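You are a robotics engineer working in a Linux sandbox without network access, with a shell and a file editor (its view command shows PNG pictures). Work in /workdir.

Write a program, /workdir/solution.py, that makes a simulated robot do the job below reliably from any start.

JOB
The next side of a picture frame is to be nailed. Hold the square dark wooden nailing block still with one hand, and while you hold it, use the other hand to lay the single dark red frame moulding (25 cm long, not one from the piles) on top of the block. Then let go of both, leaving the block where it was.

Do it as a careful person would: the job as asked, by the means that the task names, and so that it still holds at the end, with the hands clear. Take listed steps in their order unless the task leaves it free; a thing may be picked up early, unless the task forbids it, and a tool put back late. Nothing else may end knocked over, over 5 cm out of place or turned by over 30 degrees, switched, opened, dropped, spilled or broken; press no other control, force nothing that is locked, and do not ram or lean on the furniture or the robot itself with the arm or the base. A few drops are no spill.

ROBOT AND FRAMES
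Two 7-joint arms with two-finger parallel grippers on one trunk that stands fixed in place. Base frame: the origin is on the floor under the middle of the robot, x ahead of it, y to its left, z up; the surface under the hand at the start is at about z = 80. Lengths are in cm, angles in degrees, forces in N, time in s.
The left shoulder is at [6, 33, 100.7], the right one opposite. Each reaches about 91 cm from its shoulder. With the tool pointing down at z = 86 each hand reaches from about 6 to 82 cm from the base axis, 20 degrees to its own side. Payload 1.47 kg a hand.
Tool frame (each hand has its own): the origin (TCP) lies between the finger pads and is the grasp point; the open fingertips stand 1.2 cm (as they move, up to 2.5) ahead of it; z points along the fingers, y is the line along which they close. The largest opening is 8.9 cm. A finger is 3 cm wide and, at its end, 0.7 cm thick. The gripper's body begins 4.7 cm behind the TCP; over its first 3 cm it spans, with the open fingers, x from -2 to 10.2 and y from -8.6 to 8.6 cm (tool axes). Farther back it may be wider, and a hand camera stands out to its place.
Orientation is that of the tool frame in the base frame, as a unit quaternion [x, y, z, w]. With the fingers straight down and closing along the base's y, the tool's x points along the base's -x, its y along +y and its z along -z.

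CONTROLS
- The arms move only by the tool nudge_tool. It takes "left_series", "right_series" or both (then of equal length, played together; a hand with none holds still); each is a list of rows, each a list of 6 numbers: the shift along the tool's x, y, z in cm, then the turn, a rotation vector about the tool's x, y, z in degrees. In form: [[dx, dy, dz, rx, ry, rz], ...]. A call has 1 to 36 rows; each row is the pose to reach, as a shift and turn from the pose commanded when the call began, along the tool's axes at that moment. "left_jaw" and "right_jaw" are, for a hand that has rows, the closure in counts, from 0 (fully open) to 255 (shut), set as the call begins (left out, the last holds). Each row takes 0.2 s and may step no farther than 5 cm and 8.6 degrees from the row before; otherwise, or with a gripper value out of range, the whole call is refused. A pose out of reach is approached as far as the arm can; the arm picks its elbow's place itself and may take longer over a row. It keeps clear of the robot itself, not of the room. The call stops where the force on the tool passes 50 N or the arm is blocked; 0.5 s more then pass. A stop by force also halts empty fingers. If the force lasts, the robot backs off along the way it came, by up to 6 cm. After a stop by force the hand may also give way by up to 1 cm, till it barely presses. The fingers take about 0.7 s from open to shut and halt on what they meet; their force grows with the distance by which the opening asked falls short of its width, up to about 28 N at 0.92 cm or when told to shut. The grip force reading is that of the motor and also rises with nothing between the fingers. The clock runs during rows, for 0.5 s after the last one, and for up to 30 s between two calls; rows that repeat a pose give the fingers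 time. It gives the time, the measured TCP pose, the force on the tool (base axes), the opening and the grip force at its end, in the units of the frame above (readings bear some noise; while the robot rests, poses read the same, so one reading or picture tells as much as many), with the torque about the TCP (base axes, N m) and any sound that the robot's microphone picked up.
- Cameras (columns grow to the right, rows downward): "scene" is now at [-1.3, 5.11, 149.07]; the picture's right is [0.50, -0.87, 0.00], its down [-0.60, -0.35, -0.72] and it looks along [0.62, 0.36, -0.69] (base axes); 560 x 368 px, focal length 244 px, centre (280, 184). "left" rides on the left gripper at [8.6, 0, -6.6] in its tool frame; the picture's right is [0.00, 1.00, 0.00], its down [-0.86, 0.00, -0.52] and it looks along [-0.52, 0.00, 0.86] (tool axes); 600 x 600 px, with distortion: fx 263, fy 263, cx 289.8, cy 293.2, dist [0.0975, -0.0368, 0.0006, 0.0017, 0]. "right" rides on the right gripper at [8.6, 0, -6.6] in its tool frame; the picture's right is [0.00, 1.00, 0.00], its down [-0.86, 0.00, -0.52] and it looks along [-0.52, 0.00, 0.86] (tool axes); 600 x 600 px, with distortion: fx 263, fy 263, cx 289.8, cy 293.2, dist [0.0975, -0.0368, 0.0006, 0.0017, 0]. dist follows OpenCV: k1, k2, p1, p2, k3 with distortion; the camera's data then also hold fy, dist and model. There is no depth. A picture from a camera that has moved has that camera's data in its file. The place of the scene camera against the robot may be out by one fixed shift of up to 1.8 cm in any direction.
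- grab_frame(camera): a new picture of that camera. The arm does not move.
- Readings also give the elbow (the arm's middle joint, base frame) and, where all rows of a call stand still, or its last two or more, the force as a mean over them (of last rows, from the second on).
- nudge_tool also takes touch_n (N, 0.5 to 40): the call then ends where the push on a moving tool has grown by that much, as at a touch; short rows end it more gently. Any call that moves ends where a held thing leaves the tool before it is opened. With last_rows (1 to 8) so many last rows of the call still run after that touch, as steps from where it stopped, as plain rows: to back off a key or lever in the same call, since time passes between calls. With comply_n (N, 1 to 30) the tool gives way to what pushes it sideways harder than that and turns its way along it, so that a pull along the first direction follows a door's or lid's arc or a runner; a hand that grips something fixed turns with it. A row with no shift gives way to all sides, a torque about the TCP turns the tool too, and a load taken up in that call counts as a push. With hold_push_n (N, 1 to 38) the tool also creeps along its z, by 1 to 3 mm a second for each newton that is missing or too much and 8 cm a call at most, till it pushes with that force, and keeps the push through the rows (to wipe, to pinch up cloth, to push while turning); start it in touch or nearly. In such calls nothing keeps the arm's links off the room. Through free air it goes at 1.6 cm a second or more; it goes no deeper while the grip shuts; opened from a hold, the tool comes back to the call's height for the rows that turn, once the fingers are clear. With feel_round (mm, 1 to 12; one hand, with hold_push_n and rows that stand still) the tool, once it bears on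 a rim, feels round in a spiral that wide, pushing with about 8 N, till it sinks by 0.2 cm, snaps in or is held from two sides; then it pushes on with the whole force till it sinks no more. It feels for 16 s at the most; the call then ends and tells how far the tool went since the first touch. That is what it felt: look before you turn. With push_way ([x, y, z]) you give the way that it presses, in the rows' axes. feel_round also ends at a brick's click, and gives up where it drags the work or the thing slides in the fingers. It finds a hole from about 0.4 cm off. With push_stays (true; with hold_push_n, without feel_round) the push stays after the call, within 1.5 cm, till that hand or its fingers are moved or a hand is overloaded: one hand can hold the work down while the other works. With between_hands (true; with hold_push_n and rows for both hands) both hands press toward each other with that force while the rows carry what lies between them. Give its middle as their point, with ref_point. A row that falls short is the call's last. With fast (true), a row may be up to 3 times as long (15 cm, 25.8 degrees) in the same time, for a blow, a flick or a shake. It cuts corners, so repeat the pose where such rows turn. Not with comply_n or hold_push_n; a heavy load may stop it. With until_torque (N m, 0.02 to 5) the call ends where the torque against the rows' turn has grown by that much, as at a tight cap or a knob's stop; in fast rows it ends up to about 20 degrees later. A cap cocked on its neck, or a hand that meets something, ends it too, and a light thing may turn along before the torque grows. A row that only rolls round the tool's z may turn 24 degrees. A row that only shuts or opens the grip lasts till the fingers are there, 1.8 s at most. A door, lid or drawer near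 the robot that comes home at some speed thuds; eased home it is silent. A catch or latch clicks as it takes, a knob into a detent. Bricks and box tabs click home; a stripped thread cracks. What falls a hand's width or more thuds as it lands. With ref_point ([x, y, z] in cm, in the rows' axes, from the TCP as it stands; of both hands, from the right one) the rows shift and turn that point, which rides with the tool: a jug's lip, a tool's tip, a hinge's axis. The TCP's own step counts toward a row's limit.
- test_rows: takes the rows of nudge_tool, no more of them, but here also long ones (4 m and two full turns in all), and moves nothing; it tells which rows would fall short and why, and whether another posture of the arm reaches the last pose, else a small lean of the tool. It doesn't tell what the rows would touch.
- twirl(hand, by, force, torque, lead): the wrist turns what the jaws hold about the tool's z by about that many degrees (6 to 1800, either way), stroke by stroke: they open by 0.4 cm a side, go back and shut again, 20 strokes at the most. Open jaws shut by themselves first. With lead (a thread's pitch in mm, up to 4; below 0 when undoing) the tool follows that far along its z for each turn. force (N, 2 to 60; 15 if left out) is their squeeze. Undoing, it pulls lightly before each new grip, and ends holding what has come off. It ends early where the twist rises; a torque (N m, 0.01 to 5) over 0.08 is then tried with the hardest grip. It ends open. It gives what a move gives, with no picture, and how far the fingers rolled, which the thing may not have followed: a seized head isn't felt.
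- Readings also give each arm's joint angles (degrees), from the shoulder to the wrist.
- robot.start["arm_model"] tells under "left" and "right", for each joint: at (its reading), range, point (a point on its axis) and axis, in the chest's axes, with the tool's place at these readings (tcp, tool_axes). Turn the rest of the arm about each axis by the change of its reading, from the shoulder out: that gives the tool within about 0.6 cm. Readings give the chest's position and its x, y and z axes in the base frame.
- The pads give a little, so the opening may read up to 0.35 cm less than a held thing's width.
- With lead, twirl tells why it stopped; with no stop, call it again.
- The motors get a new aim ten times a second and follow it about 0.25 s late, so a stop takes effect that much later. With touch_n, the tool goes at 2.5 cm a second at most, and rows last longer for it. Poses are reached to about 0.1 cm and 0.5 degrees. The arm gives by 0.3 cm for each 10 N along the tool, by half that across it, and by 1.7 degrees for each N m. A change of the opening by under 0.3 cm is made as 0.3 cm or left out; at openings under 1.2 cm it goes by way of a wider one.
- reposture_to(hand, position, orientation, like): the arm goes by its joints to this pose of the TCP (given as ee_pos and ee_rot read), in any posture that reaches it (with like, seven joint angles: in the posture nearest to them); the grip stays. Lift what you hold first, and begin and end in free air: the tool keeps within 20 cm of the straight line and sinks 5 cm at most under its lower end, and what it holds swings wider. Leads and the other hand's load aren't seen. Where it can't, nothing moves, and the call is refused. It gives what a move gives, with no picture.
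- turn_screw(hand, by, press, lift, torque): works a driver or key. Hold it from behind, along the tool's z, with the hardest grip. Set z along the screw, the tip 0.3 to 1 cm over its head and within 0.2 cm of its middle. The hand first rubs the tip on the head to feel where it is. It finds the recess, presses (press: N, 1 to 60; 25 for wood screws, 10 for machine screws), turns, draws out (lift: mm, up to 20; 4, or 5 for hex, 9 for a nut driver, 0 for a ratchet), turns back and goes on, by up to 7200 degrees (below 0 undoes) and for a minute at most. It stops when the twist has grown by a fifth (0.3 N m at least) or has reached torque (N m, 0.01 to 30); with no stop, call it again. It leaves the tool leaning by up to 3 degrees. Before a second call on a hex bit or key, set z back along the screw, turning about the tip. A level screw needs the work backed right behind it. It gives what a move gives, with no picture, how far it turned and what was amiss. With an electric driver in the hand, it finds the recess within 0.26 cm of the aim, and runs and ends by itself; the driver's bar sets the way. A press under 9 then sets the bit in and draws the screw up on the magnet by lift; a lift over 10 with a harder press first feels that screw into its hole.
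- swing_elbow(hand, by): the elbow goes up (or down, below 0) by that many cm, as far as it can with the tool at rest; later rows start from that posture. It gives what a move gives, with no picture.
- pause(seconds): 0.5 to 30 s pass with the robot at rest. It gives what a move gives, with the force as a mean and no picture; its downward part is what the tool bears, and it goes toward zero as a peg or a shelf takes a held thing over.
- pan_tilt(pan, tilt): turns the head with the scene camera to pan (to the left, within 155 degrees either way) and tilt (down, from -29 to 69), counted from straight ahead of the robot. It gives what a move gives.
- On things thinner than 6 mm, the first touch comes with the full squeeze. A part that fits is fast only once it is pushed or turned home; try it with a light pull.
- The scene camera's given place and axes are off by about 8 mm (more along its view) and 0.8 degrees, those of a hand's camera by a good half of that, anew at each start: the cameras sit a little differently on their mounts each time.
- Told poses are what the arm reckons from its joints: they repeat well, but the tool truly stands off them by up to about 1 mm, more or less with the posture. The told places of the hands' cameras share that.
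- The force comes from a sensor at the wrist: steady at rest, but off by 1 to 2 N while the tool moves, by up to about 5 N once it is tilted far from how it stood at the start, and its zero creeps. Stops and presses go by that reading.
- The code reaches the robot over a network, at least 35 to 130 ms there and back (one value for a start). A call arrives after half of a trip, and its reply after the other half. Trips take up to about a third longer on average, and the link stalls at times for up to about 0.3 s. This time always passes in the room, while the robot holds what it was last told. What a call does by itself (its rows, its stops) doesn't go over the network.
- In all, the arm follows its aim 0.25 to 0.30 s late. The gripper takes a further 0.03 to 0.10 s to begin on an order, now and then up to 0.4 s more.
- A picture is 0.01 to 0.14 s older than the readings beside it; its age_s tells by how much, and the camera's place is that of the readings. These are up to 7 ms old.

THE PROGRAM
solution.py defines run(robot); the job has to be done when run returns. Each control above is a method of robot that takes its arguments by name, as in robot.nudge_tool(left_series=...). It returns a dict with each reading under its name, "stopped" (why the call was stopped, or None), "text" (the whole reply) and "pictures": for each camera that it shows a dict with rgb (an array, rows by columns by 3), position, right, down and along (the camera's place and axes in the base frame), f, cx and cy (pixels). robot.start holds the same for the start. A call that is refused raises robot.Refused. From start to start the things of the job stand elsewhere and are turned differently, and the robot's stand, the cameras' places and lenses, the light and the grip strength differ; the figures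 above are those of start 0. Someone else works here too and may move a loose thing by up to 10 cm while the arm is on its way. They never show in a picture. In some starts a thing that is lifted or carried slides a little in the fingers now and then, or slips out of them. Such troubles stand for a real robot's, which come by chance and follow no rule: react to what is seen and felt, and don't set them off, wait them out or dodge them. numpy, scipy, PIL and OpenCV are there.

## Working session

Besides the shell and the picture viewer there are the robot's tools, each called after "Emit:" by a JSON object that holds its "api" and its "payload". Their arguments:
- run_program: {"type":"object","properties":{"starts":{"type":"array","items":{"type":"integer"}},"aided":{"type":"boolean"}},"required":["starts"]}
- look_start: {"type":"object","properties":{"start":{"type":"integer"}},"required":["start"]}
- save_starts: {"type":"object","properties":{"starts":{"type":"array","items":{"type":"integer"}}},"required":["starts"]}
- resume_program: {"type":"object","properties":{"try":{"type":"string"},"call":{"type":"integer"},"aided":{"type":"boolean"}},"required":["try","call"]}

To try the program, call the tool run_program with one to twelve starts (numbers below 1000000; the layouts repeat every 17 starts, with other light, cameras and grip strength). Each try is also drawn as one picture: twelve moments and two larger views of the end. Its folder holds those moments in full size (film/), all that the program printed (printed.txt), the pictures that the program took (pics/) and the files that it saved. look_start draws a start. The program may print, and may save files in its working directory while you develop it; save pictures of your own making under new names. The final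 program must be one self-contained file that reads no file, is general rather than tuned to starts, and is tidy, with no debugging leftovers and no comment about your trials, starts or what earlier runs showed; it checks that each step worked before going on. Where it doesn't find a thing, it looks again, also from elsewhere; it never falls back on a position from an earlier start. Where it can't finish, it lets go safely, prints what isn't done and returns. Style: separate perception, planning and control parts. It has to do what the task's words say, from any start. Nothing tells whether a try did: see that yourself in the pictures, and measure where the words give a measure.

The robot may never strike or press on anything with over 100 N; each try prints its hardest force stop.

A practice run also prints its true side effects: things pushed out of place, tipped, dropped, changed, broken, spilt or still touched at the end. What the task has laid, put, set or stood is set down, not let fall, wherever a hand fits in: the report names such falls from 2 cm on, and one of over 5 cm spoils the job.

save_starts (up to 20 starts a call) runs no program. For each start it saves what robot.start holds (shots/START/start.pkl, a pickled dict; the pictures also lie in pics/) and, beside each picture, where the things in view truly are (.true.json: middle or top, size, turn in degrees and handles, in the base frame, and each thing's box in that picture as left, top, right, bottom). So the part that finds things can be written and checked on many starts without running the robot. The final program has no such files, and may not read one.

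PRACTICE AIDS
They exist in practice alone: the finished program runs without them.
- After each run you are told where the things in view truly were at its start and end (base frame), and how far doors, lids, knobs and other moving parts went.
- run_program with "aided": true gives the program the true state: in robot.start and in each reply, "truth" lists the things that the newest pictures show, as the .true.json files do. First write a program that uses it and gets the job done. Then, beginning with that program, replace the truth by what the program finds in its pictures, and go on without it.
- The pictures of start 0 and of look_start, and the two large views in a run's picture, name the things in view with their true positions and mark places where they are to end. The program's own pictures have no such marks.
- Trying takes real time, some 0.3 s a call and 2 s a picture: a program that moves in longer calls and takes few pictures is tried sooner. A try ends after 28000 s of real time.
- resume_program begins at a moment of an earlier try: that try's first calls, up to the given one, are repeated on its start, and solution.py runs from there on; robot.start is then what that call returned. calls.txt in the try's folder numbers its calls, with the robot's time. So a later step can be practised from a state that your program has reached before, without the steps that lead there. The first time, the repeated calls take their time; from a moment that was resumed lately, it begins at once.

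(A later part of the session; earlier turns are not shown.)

```bash
cd /workdir; sed -n 1,460p solution.py
```

```text
"""Hold the nailing block down with one hand and lay the red moulding on it with the other.

Lengths are in cm, angles in degrees and forces in N, all in the base frame.
A hand pose is [x, y, z, yaw, pitch, lean]: the hand's camera side heads towards yaw, the
fingers point that way by pitch from straight down, and the hand leans to its left by lean.
"""
from contextlib import suppress
from copy import copy
from dataclasses import dataclass, replace
from itertools import islice, product

import cv2
import numpy as np
from scipy import ndimage
from scipy.spatial.transform import Rotation

TABLE_Z = 80.0

BLOCK_LENGTH, BLOCK_WIDTH, BLOCK_HEIGHT = 25.0, 20.6, 3.0
LIP_WIDTH, LIP_HEIGHT = 1.6, 0.7
STRIP_LENGTH, STRIP_WIDTH, STRIP_HEIGHT = 25.1, 3.0, 1.8
BLOCK_HALF = np.array([BLOCK_LENGTH, BLOCK_WIDTH]) / 2
STRIP_HALF = np.array([STRIP_LENGTH, STRIP_WIDTH]) / 2

FULL_OPENING = 8.88
WIDE_OPENING, NARROW_OPENING = 6.5, 5.0
FINGER_HALF_WIDTH, FINGER_THICKNESS = 1.5, 1.6
TCP_TO_WRIST, WRIST_OFFSET, ARM_LENGTH, FOREARM_RADIUS = 24.7, 7.6, 64.9, 6.0


class Trouble(Exception):
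    """A step did not work out."""


class Miss(Trouble):
    """The moulding was missed or lost; it can be tried again with the block still held."""


# ----------------------------------------------------------------------------- geometry

def heading(yaw):
    angle = np.radians(yaw)
    return np.stack([np.cos(angle), np.sin(angle)], axis=-1)


def bearing(vector):
    return np.degrees(np.arctan2(vector[..., 1], vector[..., 0]))


def wrap(angle, period=360.0):
    return (angle + period / 2) % period - period / 2


def tool_axes(pose):
    """Rotation matrices (tool to base) of hand poses."""
    pose = np.asarray(pose, float)
    yaw, pitch, lean = np.radians(np.split(pose[..., 3:], 3, axis=-1))
    ahead = np.concatenate([np.cos(yaw), np.sin(yaw), np.zeros_like(yaw)], axis=-1)
    up = np.concatenate([-np.sin(yaw) * np.sin(lean), np.cos(yaw) * np.sin(lean), np.cos(lean)], axis=-1)
    x = ahead * np.cos(pitch) + up * np.sin(pitch)
    z = ahead * np.sin(pitch) - up * np.cos(pitch)
    return np.stack([x, np.cross(z, x), z], axis=-1)


def shifted(pose, by):
    return np.asarray(pose, float) + [*by, 0, 0, 0]


def raised(pose, by):
    return shifted(pose, (0, 0, by))


def grid_of(*axes):
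    """All combinations of the values, one to a row."""
    return np.array(list(product(*axes)), float)


def interpolate(way, step, turn):
    """Poses along the waypoints after the first, at most step and turn apart."""
    poses = []
    for start, end in zip(way[:-1], way[1:]):
        change = np.asarray(end, float) - start
        count = max(np.linalg.norm(change[:3]) / step, np.linalg.norm(change[3:]) / turn, 1)
        count = int(np.ceil(count))
        poses += [start + change * k / count for k in range(1, count + 1)]
    return np.array(poses)


def tip_depth(opening, pitch):
    """How far the lowest corner of the fingers lies under the TCP."""
    ahead = np.interp(opening, [0, 3.0, 4.0, 5.4, 6.8, 8.9], [2.45, 2.52, 2.43, 2.24, 1.95, 1.25])
    return ahead * np.cos(np.radians(pitch)) + FINGER_HALF_WIDTH * np.abs(np.sin(np.radians(pitch)))


@dataclass(frozen=True)
class Thing:
    """Where a thing lies: its middle, the direction of its length and the level under it.

    The block's length points from its lip to its open end. With a slope, the end that
    the length points to is the higher one.
    """
    xy: np.ndarray
    yaw: float
    base: float
    slope: float = 0.0
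    on_edge: bool = False
    score: float = 0.0

    def axes(self):
        return np.stack([heading(self.yaw), heading(self.yaw + 90)])

    def to_base(self, local):
        return self.xy + np.asarray(local) @ self.axes()

    def to_local(self, xy):
        return (np.asarray(xy) - self.xy) @ self.axes().T

    def turned_round(self):
        return replace(self, yaw=wrap(self.yaw + 180), slope=-self.slope)

    def place(self, points):
        """Points given along, across and above the thing's underside, in the base frame."""
        rise = points[:, 0] * np.sin(np.radians(self.slope))
        return np.column_stack([self.to_base(points[:, :2]), self.base + rise + points[:, 2]])

    def distance_from(self, half_size, xy):
        """How far places lie outside a rectangle round the thing's middle."""
        return np.linalg.norm(np.maximum(np.abs(self.to_local(xy)) - half_size, 0), axis=-1)

    def is_near(self, other, distance, turn):
        return (np.linalg.norm(self.xy - other.xy) < distance
                and abs(wrap(self.yaw - other.yaw, 180)) < turn)

    def __str__(self):
        return f"({self.xy[0]:.1f}, {self.xy[1]:.1f}, {self.base:.1f}) at {wrap(self.yaw):.0f} degrees"


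# ----------------------------------------------------------------------------- perception

WORK_MIDDLE, WORK_HALF = np.array([62.0, 0.0]), np.array([33.0, 60.0])
NEARBY = 13.0

BLOCK_CORNERS = np.array(
    [*product((-BLOCK_LENGTH / 2, BLOCK_LENGTH / 2), (-BLOCK_WIDTH / 2, BLOCK_WIDTH / 2), (0, BLOCK_HEIGHT)),
     *product((-BLOCK_LENGTH / 2, LIP_WIDTH - BLOCK_LENGTH / 2), (-BLOCK_WIDTH / 2, BLOCK_WIDTH / 2),
              (BLOCK_HEIGHT + LIP_HEIGHT,))])
STRIP_PROFILE = ((1.5, 0.0), (1.5, 1.3), (0.8, STRIP_HEIGHT), (-1.5, 1.0), (-1.5, 0.0))
STRIP_CORNERS = np.array([(end * (STRIP_LENGTH / 2 - STRIP_WIDTH / 2 + across), across, height)
                          for end in (-1, 1) for across, height in STRIP_PROFILE])
# On edge the moulding shows its grey mitres; only the part between them is dark.
EDGE_CORNERS = grid_of((-10.0, 10.0), (-STRIP_HEIGHT / 2, STRIP_HEIGHT / 2), (0, STRIP_WIDTH))

# Weights on the logarithms of red, green and blue.
GREEN = np.array([0.0, 1.0, 0.0])
WINE = np.array([1.0, -2.0, 1.0])
OCHRE = np.array([1.0, 0.0, -1.0])
STRIP_TINT = np.array([0.0, -2.0, 1.0])
BLOCK_TINT = np.array([0.3, 0.0, -1.3])


def own_hand_parts(opening):
    """Convex parts of a hand that its own camera sees, in the tool frame."""
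    tip, inner = tip_depth(opening, 0) + 0.2, opening / 2 - 0.3
    parts = [grid_of((-3, 3.2), (-12, 12), (-6, -4.6))]
    for side in (-1, 1):
        end = grid_of((-1.8, 1.8), side * np.array([inner, inner + 1.4]), (tip,))
        root = grid_of((-1.8, 2.0), side * np.array([inner, inner + 3.0]), (tip - 5,))
        knuckle = grid_of((-1.8, 2.0), side * np.array([inner, inner + 6.5]), (-5.5,))
        parts += [np.vstack([end, root]), np.vstack([root, knuckle])]
    return parts


def ball_parts(centres, radii):
    """Convex parts that cover spheres."""
    ways = grid_of(*[(-1, 0, 1)] * 3)
    ways /= np.maximum(np.linalg.norm(ways, axis=1, keepdims=True), 1)
    return [centre + (radius + 0.8) * ways for centre, radius in zip(centres, radii)]


class View:
    """An undistorted picture as logarithms of colour, NaN wherever the robot is in the way."""

    def __init__(self, picture, hidden_parts=(), eye_shift=0.0):
        lens = np.array([[picture["f"], 0, picture["cx"]],
                         [0, picture.get("fy", picture["f"]), picture["cy"]], [0, 0, 1]], float)
        rgb = np.asarray(picture["rgb"], np.float32)
        distortion = np.asarray(picture.get("dist", np.zeros(5)), float)
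        maps = cv2.initUndistortRectifyMap(lens, distortion, None, lens, rgb.shape[1::-1], cv2.CV_32FC1)
        self.eye = np.asarray(picture["position"], float) + eye_shift
        self.matrix = lens @ np.array([picture["right"], picture["down"], picture["along"]], float)
        self.colour = self.lookup(np.log(cv2.GaussianBlur(rgb, (0, 0), 0.8) + 10), *maps)
        self.colour = self.without(hidden_parts).colour
        self.bench = np.nanmedian(self.colour[::4, ::4], axis=(0, 1))

    @staticmethod
    def lookup(image, columns, rows):
        return cv2.remap(image, columns.astype(np.float32), rows.astype(np.float32),
                         cv2.INTER_LINEAR, borderValue=(np.nan,) * 4)

    def project(self, points):
        rays = (points - self.eye) @ self.matrix.T
        return rays[..., :2] / np.maximum(rays[..., 2:], 0.5), rays[..., 2] > 0.5

    def without(self, parts):
        """The view with all that convex parts cover blanked out."""
        mask = np.zeros(self.colour.shape[:2], np.uint8)
        for part in parts:
            pixels, ahead = self.project(part)
            if ahead.sum() >= 3:
                cv2.fillConvexPoly(mask, cv2.convexHull(pixels[ahead].astype(np.int32)), 1)
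        view = copy(self)
        view.colour = np.where(mask[..., None], np.float32(np.nan), self.colour)
        return view

    def is_vivid(self, colours):
        """Which colours have a hue far from the bench's."""
        change = np.nan_to_num(colours - self.bench)
        return (np.abs(change @ OCHRE) > 0.75) | (np.abs(change @ WINE) > 0.6)

    def sample(self, points, image=None):
        """The picture (or an image laid over it) at a two-dimensional array of points."""
        pixels, ahead = self.project(points)
        pixels = np.where(ahead[..., None], pixels, -10)
        return self.lookup(self.colour if image is None else image, pixels[..., 0], pixels[..., 1])

    def patch(self, thing, along, across, height):
        """The colours seen on a grid of points on a thing, one to a row."""
        colours = self.sample(thing.place(grid_of(along, across, (height,)))[None])[0]
        return colours[np.isfinite(colours[:, 0])]


def mounting_error(view, tcp, axes, opening):
    """How far a hand camera sits from its told place (tool frame), judged by the open fingers."""
    inner = opening / 2
    rim = np.array([[1.45, inner + 0.7, -2.0], [1.45, inner + 0.7, 1.0], [1.3, inner + 0.65, 1.1],
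                    [1.3, inner + 0.05, 1.1], [-1.3, inner, 1.1], [-1.45, inner, -2.0]])
    points, normals = [], []
    for side in (-1, 1):
        corners = tcp + (rim * [1, side, 1]) @ axes.T
        pixels = view.project(corners)[0]
        for k in (0, 2, 3, 4):
            along = (pixels[k + 1] - pixels[k]) / np.linalg.norm(pixels[k + 1] - pixels[k])
            points += list(np.linspace(corners[k], corners[k + 1], 10)[1:-1])
            normals += [side * along[::-1] * [-1, 1]] * 8
    brightness = np.ascontiguousarray(view.colour[..., 1])
    shift = np.zeros(3)
    for spacing, step in ((0.18, 5.0), (0.04, 1.5)):
        shifts = shift + spacing * grid_of(*[range(-9, 10)] * 3)
        pixels = view.project(np.array(points) - (shifts @ axes.T)[:, None])[0]
        outside, inside = (view.lookup(brightness, *np.moveaxis(pixels + way * np.array(normals), -1, 0))
                           for way in (step, -step))
        scores = np.nan_to_num(saturated(outside - inside)).mean(axis=1)
        shift = shifts[np.argmax(scores)]
    return shift, scores.max()


def saturated(contrast):
    return contrast / np.sqrt(contrast ** 2 + 0.25)


def level_grid(middle, half_cells, cell, z):
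    xs, ys = (middle[k] + cell * np.arange(-half_cells[k], half_cells[k] + 1) for k in (0, 1))
    return np.stack(np.broadcast_arrays(xs[:, None], ys[None, :], z), axis=-1)


@dataclass(frozen=True)
class Model:
    """A thing's corners, the height at which its outline shows and the tint that sets it off."""
    corners: np.ndarray
    rim: float
    tint: np.ndarray
    spacing: float
    least_seen: float
    on_edge: bool = False

    def outline(self, thing, eye):
        """Points on the outline, as cast from the eye onto the rim's level, and their normals."""
        points = self.place_on_rim(thing, eye)
        hull = cv2.convexHull(points.astype(np.float32))[:, 0].astype(float)
        edges = np.roll(hull, -1, axis=0) - hull
        lengths = np.linalg.norm(edges, axis=1)
        starts = np.cumsum(lengths) - lengths
        stations = np.arange(self.spacing / 2, lengths.sum(), self.spacing)
        edge = np.searchsorted(starts, stations) - 1
        along = edges[edge] / lengths[edge, None]
        return hull[edge] + along * (stations - starts[edge])[:, None], along[:, ::-1] * [1, -1]

    def place_on_rim(self, thing, eye):
        points = thing.place(self.corners)
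        if eye is None:
            return points[:, :2] - thing.xy
        scale = (eye[2] - thing.base - self.rim) / (eye[2] - points[:, 2:])
        return eye[:2] + (points[:, :2] - eye[:2]) * scale - thing.xy


BLOCK = Model(BLOCK_CORNERS, 2.5, BLOCK_TINT, 1.8, 0.5)
STRIP = Model(STRIP_CORNERS, 1.0, STRIP_TINT, 1.0, 0.35)
STRIP_ON_EDGE = Model(EDGE_CORNERS, 1.5, STRIP_TINT, 1.0, 0.35, on_edge=True)


def match(view, model, guesses, half, cell, step, perspective=True):
    """Slides each guess's outline over the view; yields the best fits, apart from one another.

    A fit's score is the mean contrast, from -1 to 1, between points step inside and outside it.
    """
    first = guesses[0]
    window = np.ceil(np.broadcast_to(half, 2) / cell).astype(int)
    border = int((np.linalg.norm(model.corners[:, :2], axis=1).max() + step + 8) / cell)
    image = view.sample(level_grid(first.xy, window + border, cell, first.base + model.rim))
    image = image @ model.tint.astype(np.float32)
    size = 2 * window + 1

    def at(offset):
        row, column = border + np.clip(np.rint(offset / cell).astype(int), -border, border)
        return image[row:row + size[0], column:column + size[1]]

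    scores = []
    for guess in guesses:
        points, normals = model.outline(guess, view.eye if perspective else None)
        contrast = np.array([at(p - step * n) - at(p + step * n) for p, n in zip(points, normals)])
        seen = np.isfinite(contrast).mean(axis=0)
        total = np.nan_to_num(saturated(contrast)).mean(axis=0)
        scores.append(np.where(seen > model.least_seen, total / (0.15 + 0.85 * seen), -1.0))
    scores = np.array(scores)
    while scores.max() > 0:
        index, row, column = np.unravel_index(np.argmax(scores), scores.shape)
        yield replace(guesses[index], xy=first.xy + cell * ([row, column] - window),
                      score=float(scores[index, row, column]))
        apart = int(3.0 / cell)
        scores[:, max(row - apart, 0):row + apart + 1, max(column - apart, 0):column + apart + 1] = -1


def candidates(view, model, base, earlier):
    """Rough fits at any angle, round an earlier place or, without one, all over the bench."""
    middle, half = (earlier.xy, NEARBY) if earlier else (WORK_MIDDLE, WORK_HALF)
    guesses = [Thing(middle, yaw, base, on_edge=model.on_edge) for yaw in range(0, 180, 5)]
    return islice(match(view, model, guesses, half, 0.7, 1.2, perspective=False), 4)


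def refine(view, model, thing, rest=lambda thing: thing):
    """Fits the outline closely, either way round; rest gives a guess its height and slope."""
    for half, cell, step, turns in ((3.0, 0.25, 0.7, np.arange(-6, 6.1, 1.5)),
                                    (1.0, 0.12, 0.35, np.arange(-1.5, 1.6, 0.5))):
        thing = rest(thing)
        guesses = [replace(way, yaw=way.yaw + turn) for turn in turns for way in (thing, thing.turned_round())]
        thing = next(match(view, model, guesses, half, cell, step), replace(thing, score=0.0))
    return rest(thing)


def typical(colours, weights):
    return np.median(colours @ weights) if len(colours) >= 5 else np.nan


def face_lip(view, block, earlier):
    """Turns the block's length so that it points away from the black lip."""
    across = np.linspace(-8, 8, 17)
    wood = typical(view.patch(block, np.linspace(-8, 8, 9), across, BLOCK_HEIGHT), OCHRE + GREEN)
    ends = [view.patch(block, end * np.array([11.4, 11.7, 12.0]), across, BLOCK_HEIGHT + 0.3) for end in (-1, 1)]
    blackness = np.nan_to_num([wood - typical(end, OCHRE + GREEN) for end in ends], nan=0.5)
    flip = blackness[1] > blackness[0]
    if earlier is not None and abs(blackness[1] - blackness[0]) < 0.4:
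        flip = abs(wrap(block.yaw - earlier.yaw)) > 90
    return block.turned_round() if flip else block


def block_is_wooden(view, block):
    """Its top has to be brown, and darker than the bench beside it."""
    along = np.linspace(-10, 10, 15)
    top = view.patch(block, along, np.linspace(-8.5, 8.5, 15), BLOCK_HEIGHT)
    beside = view.patch(block, along, (-15, -13.5, 13.5, 15), 0.0)
    return (typical(top, OCHRE) > 0.25 and typical(top, WINE) < 0.2
            and typical(beside, GREEN) - typical(top, GREEN) > 0.15)


def best_of(fits):
    return max(filter(None, fits), key=lambda fit: fit.score, default=None)


def find_block(view, earlier=None):
    """The block, or None. An earlier sight of it stands unless another place fits clearly better."""
    base = earlier.base if earlier else TABLE_Z
    fits = [refine(view, BLOCK, rough) for rough in candidates(view, BLOCK, base, earlier)]
    best = best_of(fit for fit in fits if fit.score > 0.45 and block_is_wooden(view, fit))
    if best and earlier:
        again = refine(view, BLOCK, earlier)
        if again.is_near(earlier, 1.5, 5.0) and again.score > best.score - 0.1:
            return earlier
    return best and face_lip(view, best, earlier)


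def rest_strip(strip, block):
    """Gives the moulding the height and slope that it has on the bench, on the block or leaning."""
    stations = np.linspace(-1, 1, 45) * (STRIP_LENGTH / 2 - 2.0)
    over = stations[block.distance_from(BLOCK_HALF, strip.to_base(np.outer(stations, [1, 0]))) == 0]
    if not len(over):
        return replace(strip, base=block.base, slope=0.0)
    edge = over[np.argmin(np.abs(over))]
    if abs(edge) < 0.1:
        return replace(strip, base=block.base + BLOCK_HEIGHT, slope=0.0)
    rise = BLOCK_HEIGHT / (STRIP_LENGTH / 2 + abs(edge))
    return replace(strip, base=block.base + rise * STRIP_LENGTH / 2,
                   slope=np.sign(edge) * np.degrees(np.arcsin(rise)))


def dark_parts(block, eye):
    """The block's lip and the sides that it shows to the eye."""
    parts = [grid_of((-BLOCK_HALF[0] - 0.3, LIP_WIDTH - BLOCK_HALF[0] + 0.3), (-BLOCK_HALF[1], BLOCK_HALF[1]),
                     (BLOCK_HEIGHT, BLOCK_HEIGHT + LIP_HEIGHT))]
    for axis, side in product((0, 1), (-1, 1)):
        if side * block.to_local(eye[:2])[axis] > BLOCK_HALF[axis]:
            parts.append(BLOCK_CORNERS[side * BLOCK_CORNERS[:, axis] >= BLOCK_HALF[axis]])
    return [block.place(part) for part in parts]


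def body_and_sides(view, strip):
    """The colours on the moulding and those along either side of it."""
    along = np.linspace(-9, 9, 37)
    across, height = ((-0.4, 0.0, 0.4), 2.5) if strip.on_edge else ((0.2, 0.6, 1.0), 1.5)
    sides = [view.patch(strip, along, side * np.array([3.5, 4.5, 5.5]), 0.0) for side in (-1, 1)]
    return view.patch(strip, along, across, height), sides


def is_single_bar(view, strip):
    """It has to be dark and dull, with plain and lighter ground along either side of it."""
    body, sides = body_and_sides(view, strip)
    contrast = typical(body, STRIP_TINT) - np.array([typical(side, STRIP_TINT) for side in sides])
    beside = np.vstack(sides)
    return (typical(body, WINE) < 1.2 and not np.any(contrast < 0.2)
            and view.is_vivid(beside).sum() < len(beside) / 4)


def is_red(view, strip):
    body, sides = body_and_sides(view, strip)
    return typical(body, WINE) > max(typical(np.vstack(sides), WINE), 0.0) + 0.15


def find_strip(view, block, earlier=None, tumbled=False):
    """The moulding, or None; with an earlier sight of it, only near there.

    Once it has tumbled, it may stand on edge or show its black back.
    """
    view = view.without(dark_parts(block, view.eye))
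    base = earlier.base if earlier else block.base + 1.0

    def best_fit(model):
        fits = [refine(view, model, rough, lambda strip: rest_strip(strip, block))
                for rough in candidates(view, model, base, earlier)]
        return best_of(fit for fit in fits if fit.score > (0.35 if earlier else 0.5)
                       and is_single_bar(view, fit) and (tumbled or is_red(view, fit)))

    flat, on_edge = best_fit(STRIP), best_fit(STRIP_ON_EDGE) if tumbled else None
    return on_edge if on_edge and (flat is None or on_edge.score > flat.score + 0.05) else flat


def back_side(view, strip):
    """On which side (1 left, -1 right) a moulding on edge has its black back and not its red face."""
    across = np.linspace(-1.5, 1.5, 31)
    bands = [view.patch(strip, np.linspace(-9, 9, 37), (offset,), STRIP_WIDTH - 0.3) for offset in across]
    light, warmth = (np.array([typical(band, weights) for band in bands]) for weights in (GREEN, OCHRE))
    dark = light < (np.fmin.reduce(light) + np.fmax.reduce(light)) / 2
```

```bash
cd /workdir; sed -n 460,900p solution.py
```

```text
    dark = light < (np.fmin.reduce(light) + np.fmax.reduce(light)) / 2
    return -1 if dark.sum() > 2 and np.cov(across[dark], warmth[dark])[0, 1] > 0 else 1


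class HeightMap:
    """Room that things on the bench may fill: what no view has shown against the bare bench."""
    CELL, CELLS = 2.0, np.array([40, 85, 22])
    CORNER = np.array([34.0, -84.0, TABLE_Z])

    def __init__(self):
        self.points = self.CORNER + self.CELL * np.moveaxis(np.indices(self.CELLS), 0, -1)
        self.clear = np.zeros(self.CELLS, bool)
        self.covered = np.zeros(self.CELLS[:2], bool)

    def add(self, view):
        odd = view.is_vivid(view.colour) | ((view.bench - view.colour) @ GREEN > 1.0)
        odd = cv2.dilate(odd.astype(np.float32), cv2.getStructuringElement(cv2.MORPH_ELLIPSE, (31, 31)))
        odd[np.isnan(view.colour[..., 0])] = np.nan
        seen = view.sample(self.points.reshape(-1, self.CELLS[2], 3), odd).reshape(self.CELLS)
        self.clear |= seen < 0.5
        self.covered |= seen[..., 0] > 0.5

    def gaps(self, block, strip):
        """A function that tells how far spheres stay from bulky things other than the work."""
        feet = ~self.clear[..., 0]
        for thing, half_size in ((block, BLOCK_HALF), (strip, STRIP_HALF)):
            if thing:
                feet &= thing.distance_from(half_size, self.points[:, :, 0, :2]) > 4.5
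        feet = ndimage.binary_opening(feet, np.ones((6, 6))) & self.covered
        filled = feet[..., None] & ~np.logical_or.accumulate(self.clear, axis=2)
        room = np.full(self.CELLS, np.inf)
        if filled.any():
            room = ndimage.distance_transform_edt(~filled, sampling=self.CELL) - self.CELL / 2

        def gap(centres, radii):
            cells = np.clip(np.rint((centres - self.CORNER) / self.CELL).astype(int), 0, self.CELLS - 1)
            return (room[tuple(np.moveaxis(cells, -1, 0))] - radii).min(axis=-1)

        return gap


class Camera:
    """A hand's camera; it learns its mounting error from its best sight of the open fingers."""

    def __init__(self, arm, other_arm):
        self.arm, self.other_arm = arm, other_arm
        self.error, self.best_score = np.zeros(3), 0.57

    def look(self):
        picture = self.arm.picture()
        tcp, axes, opening = self.arm.position, self.arm.axes, self.arm.opening
        if opening > FULL_OPENING - 0.2:
            error, score = mounting_error(View(picture), tcp, axes, opening)
            if score > self.best_score:
                self.error, self.best_score = error, score
        hidden = [tcp + part @ axes.T for part in own_hand_parts(opening)]
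        return View(picture, hidden + ball_parts(*self.other_arm.spheres()), axes @ self.error)

# ----------------------------------------------------------------------------- planning

IMPOSSIBLE = 100.0
PITCH_COSTS = {30: 0.0, 40: 0.5, 50: 1.5, 15: 2.0, 0: 3.0}
TIP_CLEARANCE = 0.25
HOLD_INSET = 3.0
HOVER = 10.0
CARRY_LIFT = 1.8
LOOK_HEIGHT = 29.0
SIDESTEP, DRAG_LENGTH = 7.0, 5.0
FLAT_GRIP_RISE, EDGE_GRIP_RISE, TIPPING_LEAN = 0.75, 1.05, 45.0
CHOICES = 6
TOP_MIDDLE = np.array([LIP_WIDTH / 2, 0.0])
TOP_HALF = BLOCK_HALF - TOP_MIDDLE


def shortfall(value, wanted):
    return np.maximum(wanted - value, 0.0)


def pitch_cost(pitches):
    return np.array([PITCH_COSTS[pitch] for pitch in pitches])


def hovering(pose):
    """The pose to come down from: above, and so far back that the camera sees all round the goal."""
    return shifted(pose, (*(-HOVER * np.sin(np.radians(pose[4])) * heading(pose[3])), HOVER))


def ranked(options):
    """(cost, choice) pairs, the best first."""
    return sorted(options, key=lambda option: option[0])


def cheapest(options):
    """The few best of (cost, choice) pairs, in order, without the impossible ones."""
    return [option for option in ranked(options) if option[0] < IMPOSSIBLE][:CHOICES]


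def hand_spheres(poses, opening):
    """Centres and radii of spheres that cover the fingers, the camera and the hand's body."""
    finger, knuckle = opening / 2 + 0.3, 3.5 + 0.3 * opening
    local = np.array([
        [0, finger, 0.5, 1.8], [0, -finger, 0.5, 1.8],
        [0, knuckle, -6, 2.5], [0, -knuckle, -6, 2.5],
        [8, 0, -7, 3], [5, 0, -12, 3],
        [0, 0, -10, 5], [0, 0, -15, 5], [0, 0, -21, 5], [0, 0, -27, 5.5]])
    return poses[..., None, :3] + np.einsum("...ij,kj->...ki", tool_axes(poses), local[:, :3]), local[:, 3]


@dataclass(frozen=True)
class ArmShape:
    """Reach of one arm, and the room that its hand and wrist are likely to take up."""
    shoulder: np.ndarray

    @property
    def side(self):
        return np.sign(self.shoulder[1])

    def outward(self, xy):
        return bearing(np.asarray(xy)[..., :2] - self.shoulder[:2])

    def wrist(self, poses):
        along = tool_axes(poses)[..., 2]
        neck = poses[..., :3] - TCP_TO_WRIST * along
        across = self.shoulder - neck
        across -= along * np.sum(across * along, axis=-1, keepdims=True)
        return neck + WRIST_OFFSET * across / np.linalg.norm(across, axis=-1, keepdims=True)

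    def reach_cost(self, poses):
        """Zero for poses well in reach, IMPOSSIBLE for those out of it."""
        wrist = self.wrist(poses)
        stretch = np.linalg.norm(wrist - self.shoulder, axis=-1)
        roll = np.abs(poses[..., 3] - self.outward(wrist))
        cost = (0.4 * shortfall(ARM_LENGTH - stretch, 3.5) ** 2
                + 0.05 * shortfall(stretch, 28.0) ** 2 + (roll / 100) ** 4)
        return np.where((stretch < ARM_LENGTH - 0.5) & (stretch > 18) & (roll < 155), cost, IMPOSSIBLE)

    def spheres(self, poses, opening, load=None):
        """Centres and radii. With load, they also cover a moulding whose middle is that far ahead."""
        centres, radii = hand_spheres(poses, opening)
        wrist = self.wrist(poses)[..., None, :]
        inward = self.shoulder - wrist
        forearm = wrist + 8 * inward / np.linalg.norm(inward, axis=-1, keepdims=True)
        centres, radii = [centres, wrist, forearm], [*radii, FOREARM_RADIUS, FOREARM_RADIUS - 0.5]
        if load is not None:
            stations = load + np.linspace(-11.5, 11.5, 9)[:, None]
            level = tool_axes(poses * [1, 1, 1, 1, 0, 0])[..., None, :, 0]
            centres.append(poses[..., None, :3] + stations * level - [0, 0, 2])
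            radii += [1.8] * len(stations)
        return np.concatenate(centres, axis=-2), np.array(radii)

    def poses_on(self, xy, surface, yaw, pitch, opening):
        """Poses with the lowest finger corner on a surface, wound as little as their yaw allows."""
        outward = self.outward(xy)
        columns = np.broadcast_arrays(xy[..., 0], xy[..., 1], surface + tip_depth(opening, pitch),
                                      outward + wrap(yaw - outward), pitch, 0.0)
        return np.stack(columns, axis=-1)


def gap_between(first, second):
    """Smallest gap between two sets of spheres, for each pose of the first."""
    apart = np.linalg.norm(first[0][..., :, None, :] - second[0], axis=-1)
    return (apart - first[1][:, None] - second[1]).min(axis=(-2, -1))


def gap_cost(gap):
    return np.where(gap > 0.5, 0.5 * shortfall(gap, 5.0) ** 2, IMPOSSIBLE * (1.5 - gap))


def ways_between(start, end):
    """Lists of waypoints that rise, shift and turn in different orders, some with a detour."""
    def blend(place, turn):
        between = start + (end - start) * [place, place, 0, turn, turn, turn]
        return raised(between, max(end[2] - start[2], 0))

    ways = [[end], *([blend(place, turn), end] for place, turn in product((0, 1), repeat=2))]
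    for place, back, aside in product((0.25, 0.5), (0, 8, 16), (0, -7, 7)):
        ways.append([*(shifted(blend(place, turn), (-back, aside, 0)) for turn in (0, 1)), end])
    return ways


@dataclass(frozen=True)
class Surroundings:
    """What a moving hand has to keep clear of: the other arm and bulky things on the bench."""
    shape: ArmShape
    other_arm: tuple
    gap_to_things: callable

    def cost(self, poses, opening, load=None):
        spheres = self.shape.spheres(poses, opening, load)
        return (self.shape.reach_cost(poses) + gap_cost(gap_between(spheres, self.other_arm))
                + 0.5 * shortfall(self.gap_to_things(*spheres), 4.0) ** 2)

    def descent_cost(self, pose, opening):
        return self.cost(np.array([hovering(pose), raised(pose, 3.5), pose]), opening).max()

    def way_cost(self, way, opening, load):
        cost = self.cost(interpolate(way, 3.0, 10.0), opening, load)
        return cost.max() + 0.01 * cost.sum() + 0.03 * len(cost)

    def routes(self, start, end, opening, load=None):
        """(cost, waypoints) pairs between two poses, the clearest first.

        Some begin with a step away from the other hand, or towards the arm's own side.
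        """
        other_finger = self.other_arm[0][0]
        steps = SIDESTEP * heading(np.array([bearing(start[:3] - other_finger), 90 * self.shape.side]))
        options = []
        for lead in ([start], *([start, shifted(start, (*step, 0))] for step in steps)):
            ways = [lead + way for way in ways_between(lead[-1], end)]
            options += ranked((self.way_cost(way, opening, load), way[1:]) for way in ways)[:3]
        return ranked(options)


def plan_look(around, xy):
    """A pose high over the bench from which the hand's camera sees the place well."""
    back, aside, pitch = grid_of(np.arange(10, 46, 4), np.arange(0, 31, 5), (30, 45)).T
    poses = np.column_stack(np.broadcast_arrays(
        np.maximum(xy[0] - back, 36.0), xy[1] + around.shape.side * aside, TABLE_Z + LOOK_HEIGHT, 0, pitch, 0))
    cost = ((back - 14) / 8) ** 2 + (aside / 8) ** 2 + (pitch - 30) / 10 + around.cost(poses, FULL_OPENING + 4)
    if cost.min() >= IMPOSSIBLE:
        raise Trouble("there is no pose to look from")
    return poses[np.argmin(cost)]


def lay_options(shape, block):
    """Poses that lay the moulding flat on the block's top, clear of its lip, and their costs."""
    shifts = np.arange(-4.5, 4.6, 1.5)
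    grid = grid_of(shifts, shifts, np.arange(0, 360, 10), PITCH_COSTS)
    shift, turn, pitch = grid[:, :2], grid[:, 2], grid[:, 3]
    extent = np.abs(heading(turn)) * STRIP_HALF[0] + np.abs(heading(turn + 90)) * STRIP_HALF[1]
    lip_gap = TOP_HALF[0] + shift[:, 0] - extent[:, 0]
    overhang = np.maximum(np.abs(shift) + extent - TOP_HALF, 0).max(axis=1)
    poses = shape.poses_on(block.to_base(TOP_MIDDLE + shift), block.base + BLOCK_HEIGHT + TIP_CLEARANCE,
                           block.yaw + turn, pitch, STRIP_WIDTH)
    cost = (0.15 * np.sum(shift ** 2, axis=1) + 0.5 * overhang ** 2 + shortfall(lip_gap, 2.0) ** 2
            + pitch_cost(pitch) + shape.reach_cost(raised(poses, CARRY_LIFT)))
    usable = (cost < IMPOSSIBLE) & (lip_gap > 0.8)
    if not usable.any():
        raise Trouble("the block's top is out of reach")
    return poses[usable], cost[usable]


def plan_holds(holder, layer, block, strip):
    """Poses that press on the block, those that leave the other hand the most room first."""
    lays, lay_cost = lay_options(layer, block)
    good = np.argsort(lay_cost)[:250]
    laying, lay_cost = layer.spheres(lays[good], WIDE_OPENING, load=0.0), lay_cost[good]
    turns, pitches = grid_of((0, 180), PITCH_COSTS).T
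    grasps = layer.poses_on(strip.xy, strip.base, strip.yaw + turns, pitches, STRIP_WIDTH)
    taking, take_cost = layer.spheres(grasps, FULL_OPENING), layer.reach_cost(grasps) + pitch_cost(pitches)
    options = []
    for spot, turn, pitch in product(grid_of((-1, 0, 1), (-1, 0, 1)), (0, -25, 25), (30, 40, 50)):
        xy = block.to_base(TOP_MIDDLE + spot * (TOP_HALF - HOLD_INSET))
        if strip.distance_from(STRIP_HALF, xy) > 4.0:
            pose = holder.poses_on(xy, block.base + BLOCK_HEIGHT, holder.outward(xy) + turn, pitch, 0)
            holding = holder.spheres(pose, 0)
            gap = gap_between(laying, holding)
            options.append((holder.reach_cost(np.array([pose, raised(pose, 3.5)])).max()
                            + abs(turn) / 50 + (pitch - 30) / 30
                            + np.min(lay_cost + gap_cost(gap) + 0.1 * shortfall(gap, 8.0))
                            + np.min(take_cost + gap_cost(gap_between(taking, holding))), pose))
    return [pose for _, pose in cheapest(options)]


@dataclass(frozen=True)
class Grip:
    """A hold on the moulding, whose middle is load ahead of the fingers.

    The hand comes down with the given opening and grips higher than usual by rise. The moulding is
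    level at level_pitch, and one that stands on edge tips onto its back when let go at the given lean.
    """
    pose: np.ndarray
    opening: float
    load: float
    rise: float
    level_pitch: float
    lean: float = 0.0


def ground_under(block, places):
    """The highest level of bench, block or lip at any of the places."""
    lip = replace(block, xy=block.to_base([-TOP_HALF[0], 0.0]))
    over_block = block.distance_from(BLOCK_HALF, places).min() < 0.4
    over_lip = lip.distance_from(np.array([LIP_WIDTH, BLOCK_WIDTH]) / 2, places).min() < 0.4
    return block.base + BLOCK_HEIGHT * over_block + LIP_HEIGHT * over_lip


def finger_room(strip, block):
    """How far from its middle, how wide open and how much higher than usual to take the moulding.

    None if the block is in the way of the fingers all along it.
    """
    options = []
    for shift, opening in product(np.arange(-8, 9, 2), (WIDE_OPENING, NARROW_OPENING)):
        across = np.linspace(-1, 1, 9) * (opening / 2 + FINGER_THICKNESS)
        ground = ground_under(block, strip.to_base(grid_of(shift + np.linspace(-2.6, 2.6, 5), across)))
        rise = max(ground - strip.place(np.array([[shift, 0.0, 0.0]]))[0, 2], -0.65)
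        if rise < FLAT_GRIP_RISE:
            options.append((max(rise, 0) + 0.08 * abs(shift) - 0.02 * opening, (shift, opening, rise)))
    return ranked(options)[0][1] if options else None


def grip_options(shape, strip, shift, opening, rise):
    underside = strip.place(np.array([[shift, 0.0, 0.0]]))[0]
    tips = underside[2] + rise + TIP_CLEARANCE
    return [Grip(shape.poses_on(underside[:2], tips, strip.yaw + turn, pitch + sense * strip.slope, STRIP_WIDTH),
                 opening, -sense * shift, rise, pitch)
            for pitch, (turn, sense) in product(PITCH_COSTS, ((0, 1), (180, -1)))]


def tipping_grip(grip, side):
    """A higher grip on a moulding on edge, which leaves room to lean it towards its back."""
    pose = raised(grip.pose, EDGE_GRIP_RISE - grip.rise)
    return replace(grip, pose=pose, rise=EDGE_GRIP_RISE, lean=side * TIPPING_LEAN)


def plan_drag(around, strip, block):
    """A pose with the shut fingers on the moulding, and the slide that draws it away from the block."""
    away = strip.axes()[1] * -np.sign(strip.to_local(block.xy)[1])
    turns, pitches = grid_of((0, 180), PITCH_COSTS).T
    top = strip.base + (STRIP_WIDTH if strip.on_edge else STRIP_HEIGHT)
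    poses = around.shape.poses_on(strip.xy + 0.3 * away, top, strip.yaw + turns, pitches, 0)
    costs = pitch_cost(pitches) + [around.descent_cost(pose, 0) for pose in poses]
    if costs.min() >= IMPOSSIBLE:
        raise Trouble("the moulding lies too close to the block and cannot be reached")
    return poses[np.argmin(costs)], DRAG_LENGTH * away


@dataclass(frozen=True)
class Transfer:
    """How the moulding gets onto the block: the grip, the waypoints and the laying pose."""
    grip: Grip
    carry: list
    lay: np.ndarray

    @property
    def way(self):
        return [self.grip.pose, *self.carry, self.lay]


def plan_transfers(around, block, grips):
    """Ways to lay the moulding level on the block with one of the grips, the best first."""
    centred, lay_cost = lay_options(around.shape, block)
    pairs = []
    for grip in grips:
        alike = centred[:, 4] == grip.level_pitch
        lays = centred[alike] + [0, 0, max(grip.rise, 0), 0, 0, grip.lean]
        lays[:, :2] -= grip.load * heading(lays[:, 3])
        costs = (lay_cost[alike] + around.cost(lays, WIDE_OPENING, grip.load)
                 + np.abs(lays[:, 3] - grip.pose[3]) / 120 + around.descent_cost(grip.pose, FULL_OPENING))
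        sectors = lays[:, 3] // 60
        for sector in np.unique(sectors):
            best = np.flatnonzero(sectors == sector)[np.argmin(costs[sectors == sector])]
            pairs.append((costs[best], (grip, lays[best])))
    options = []
    for cost, (grip, lay) in cheapest(pairs):
        above = raised(lay, CARRY_LIFT)
        lifted = np.array([*grip.pose[:2], above[2], grip.pose[3], grip.level_pitch, 0.0])
        way_cost, way = around.routes(lifted, above, STRIP_WIDTH, grip.load)[0]
        options.append((cost + way_cost, Transfer(grip, [lifted, *way], lay)))
    return [transfer for _, transfer in cheapest(options)]


def is_on_top(xy, block, margin):
    """Whether a place lies over the block's flat top, by a margin."""
    return bool(np.all(np.abs(block.to_local(xy) - TOP_MIDDLE) < TOP_HALF - margin))

# ----------------------------------------------------------------------------- control

MAX_ROWS = 36
NEARLY = 2.5, 8.0
EASY_JOINTS = [0.0, -33.0, 10.0, 137.0, 0.0, 45.0, 5.0]


class Link:
    """The robot and its newest readings."""

    def __init__(self, robot):
        self.robot, self.readings = robot, robot.start

    def act(self, control, **arguments):
        """Calls a control that moves the robot; tells why it was stopped, or None."""
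        try:
            self.readings = control(**arguments)
        except self.robot.Refused as refusal:
            raise Trouble(f"a move was refused: {refusal}") from None
        return self.readings["stopped"]


class Arm:
    def __init__(self, link, name):
        self.link, self.robot, self.name = link, link.robot, name
        self.shape = ArmShape(self.joint_places()[0])
        self.winding = self.shape.outward(self.position) + self.shape.side * self.read("joint angles")[6]

    def read(self, key):
        return np.array(self.link.readings[f"{self.name}_{key}"], float)

    def picture(self):
        return self.robot.grab_frame(camera=self.name)["pictures"][self.name]

    @property
    def position(self):
        return self.read("ee_pos")

    @property
    def opening(self):
        return float(self.read("gripper_width"))

    @property
    def axes(self):
        return Rotation.from_quat(self.read("ee_rot")).as_matrix()

    @property
    def pose(self):
        """The measured pose, its yaw counted the way the wrist is wound."""
        axes = self.axes
        yaw, pitch, lean = np.degrees([np.arctan2(axes[0, 1], -axes[1, 1]), np.arctan2(axes[2, 0], -axes[2, 2]),
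                                       np.arcsin(axes[2, 1])])
        return np.array([*self.position, self.winding + wrap(yaw - self.winding), pitch, lean])

    @property
    def tip_level(self):
        return self.position[2] - tip_depth(self.opening, self.pose[4])

    @property
    def upward_force(self):
        return self.read("wrist_force")[2]

    def joint_places(self):
        """Where the joints are, from the shoulder to the wrist."""
        model = self.robot.start["arm_model"][self.name]
        points, axes = np.array(model["point"], float), np.array(model["axis"], float)
        for k, angle in enumerate(self.read("joint angles") - model["at"]):
            turn = Rotation.from_rotvec(angle * axes[k], degrees=True)
            points[k:], axes[k:] = points[k] + turn.apply(points[k:] - points[k]), turn.apply(axes[k:])
        return points + self.link.readings["chest position"]

    def spheres(self):
        """Centres and radii of spheres that cover the hand and the forearm as they stand."""
        centres, radii = hand_spheres(self.pose, self.opening)
```

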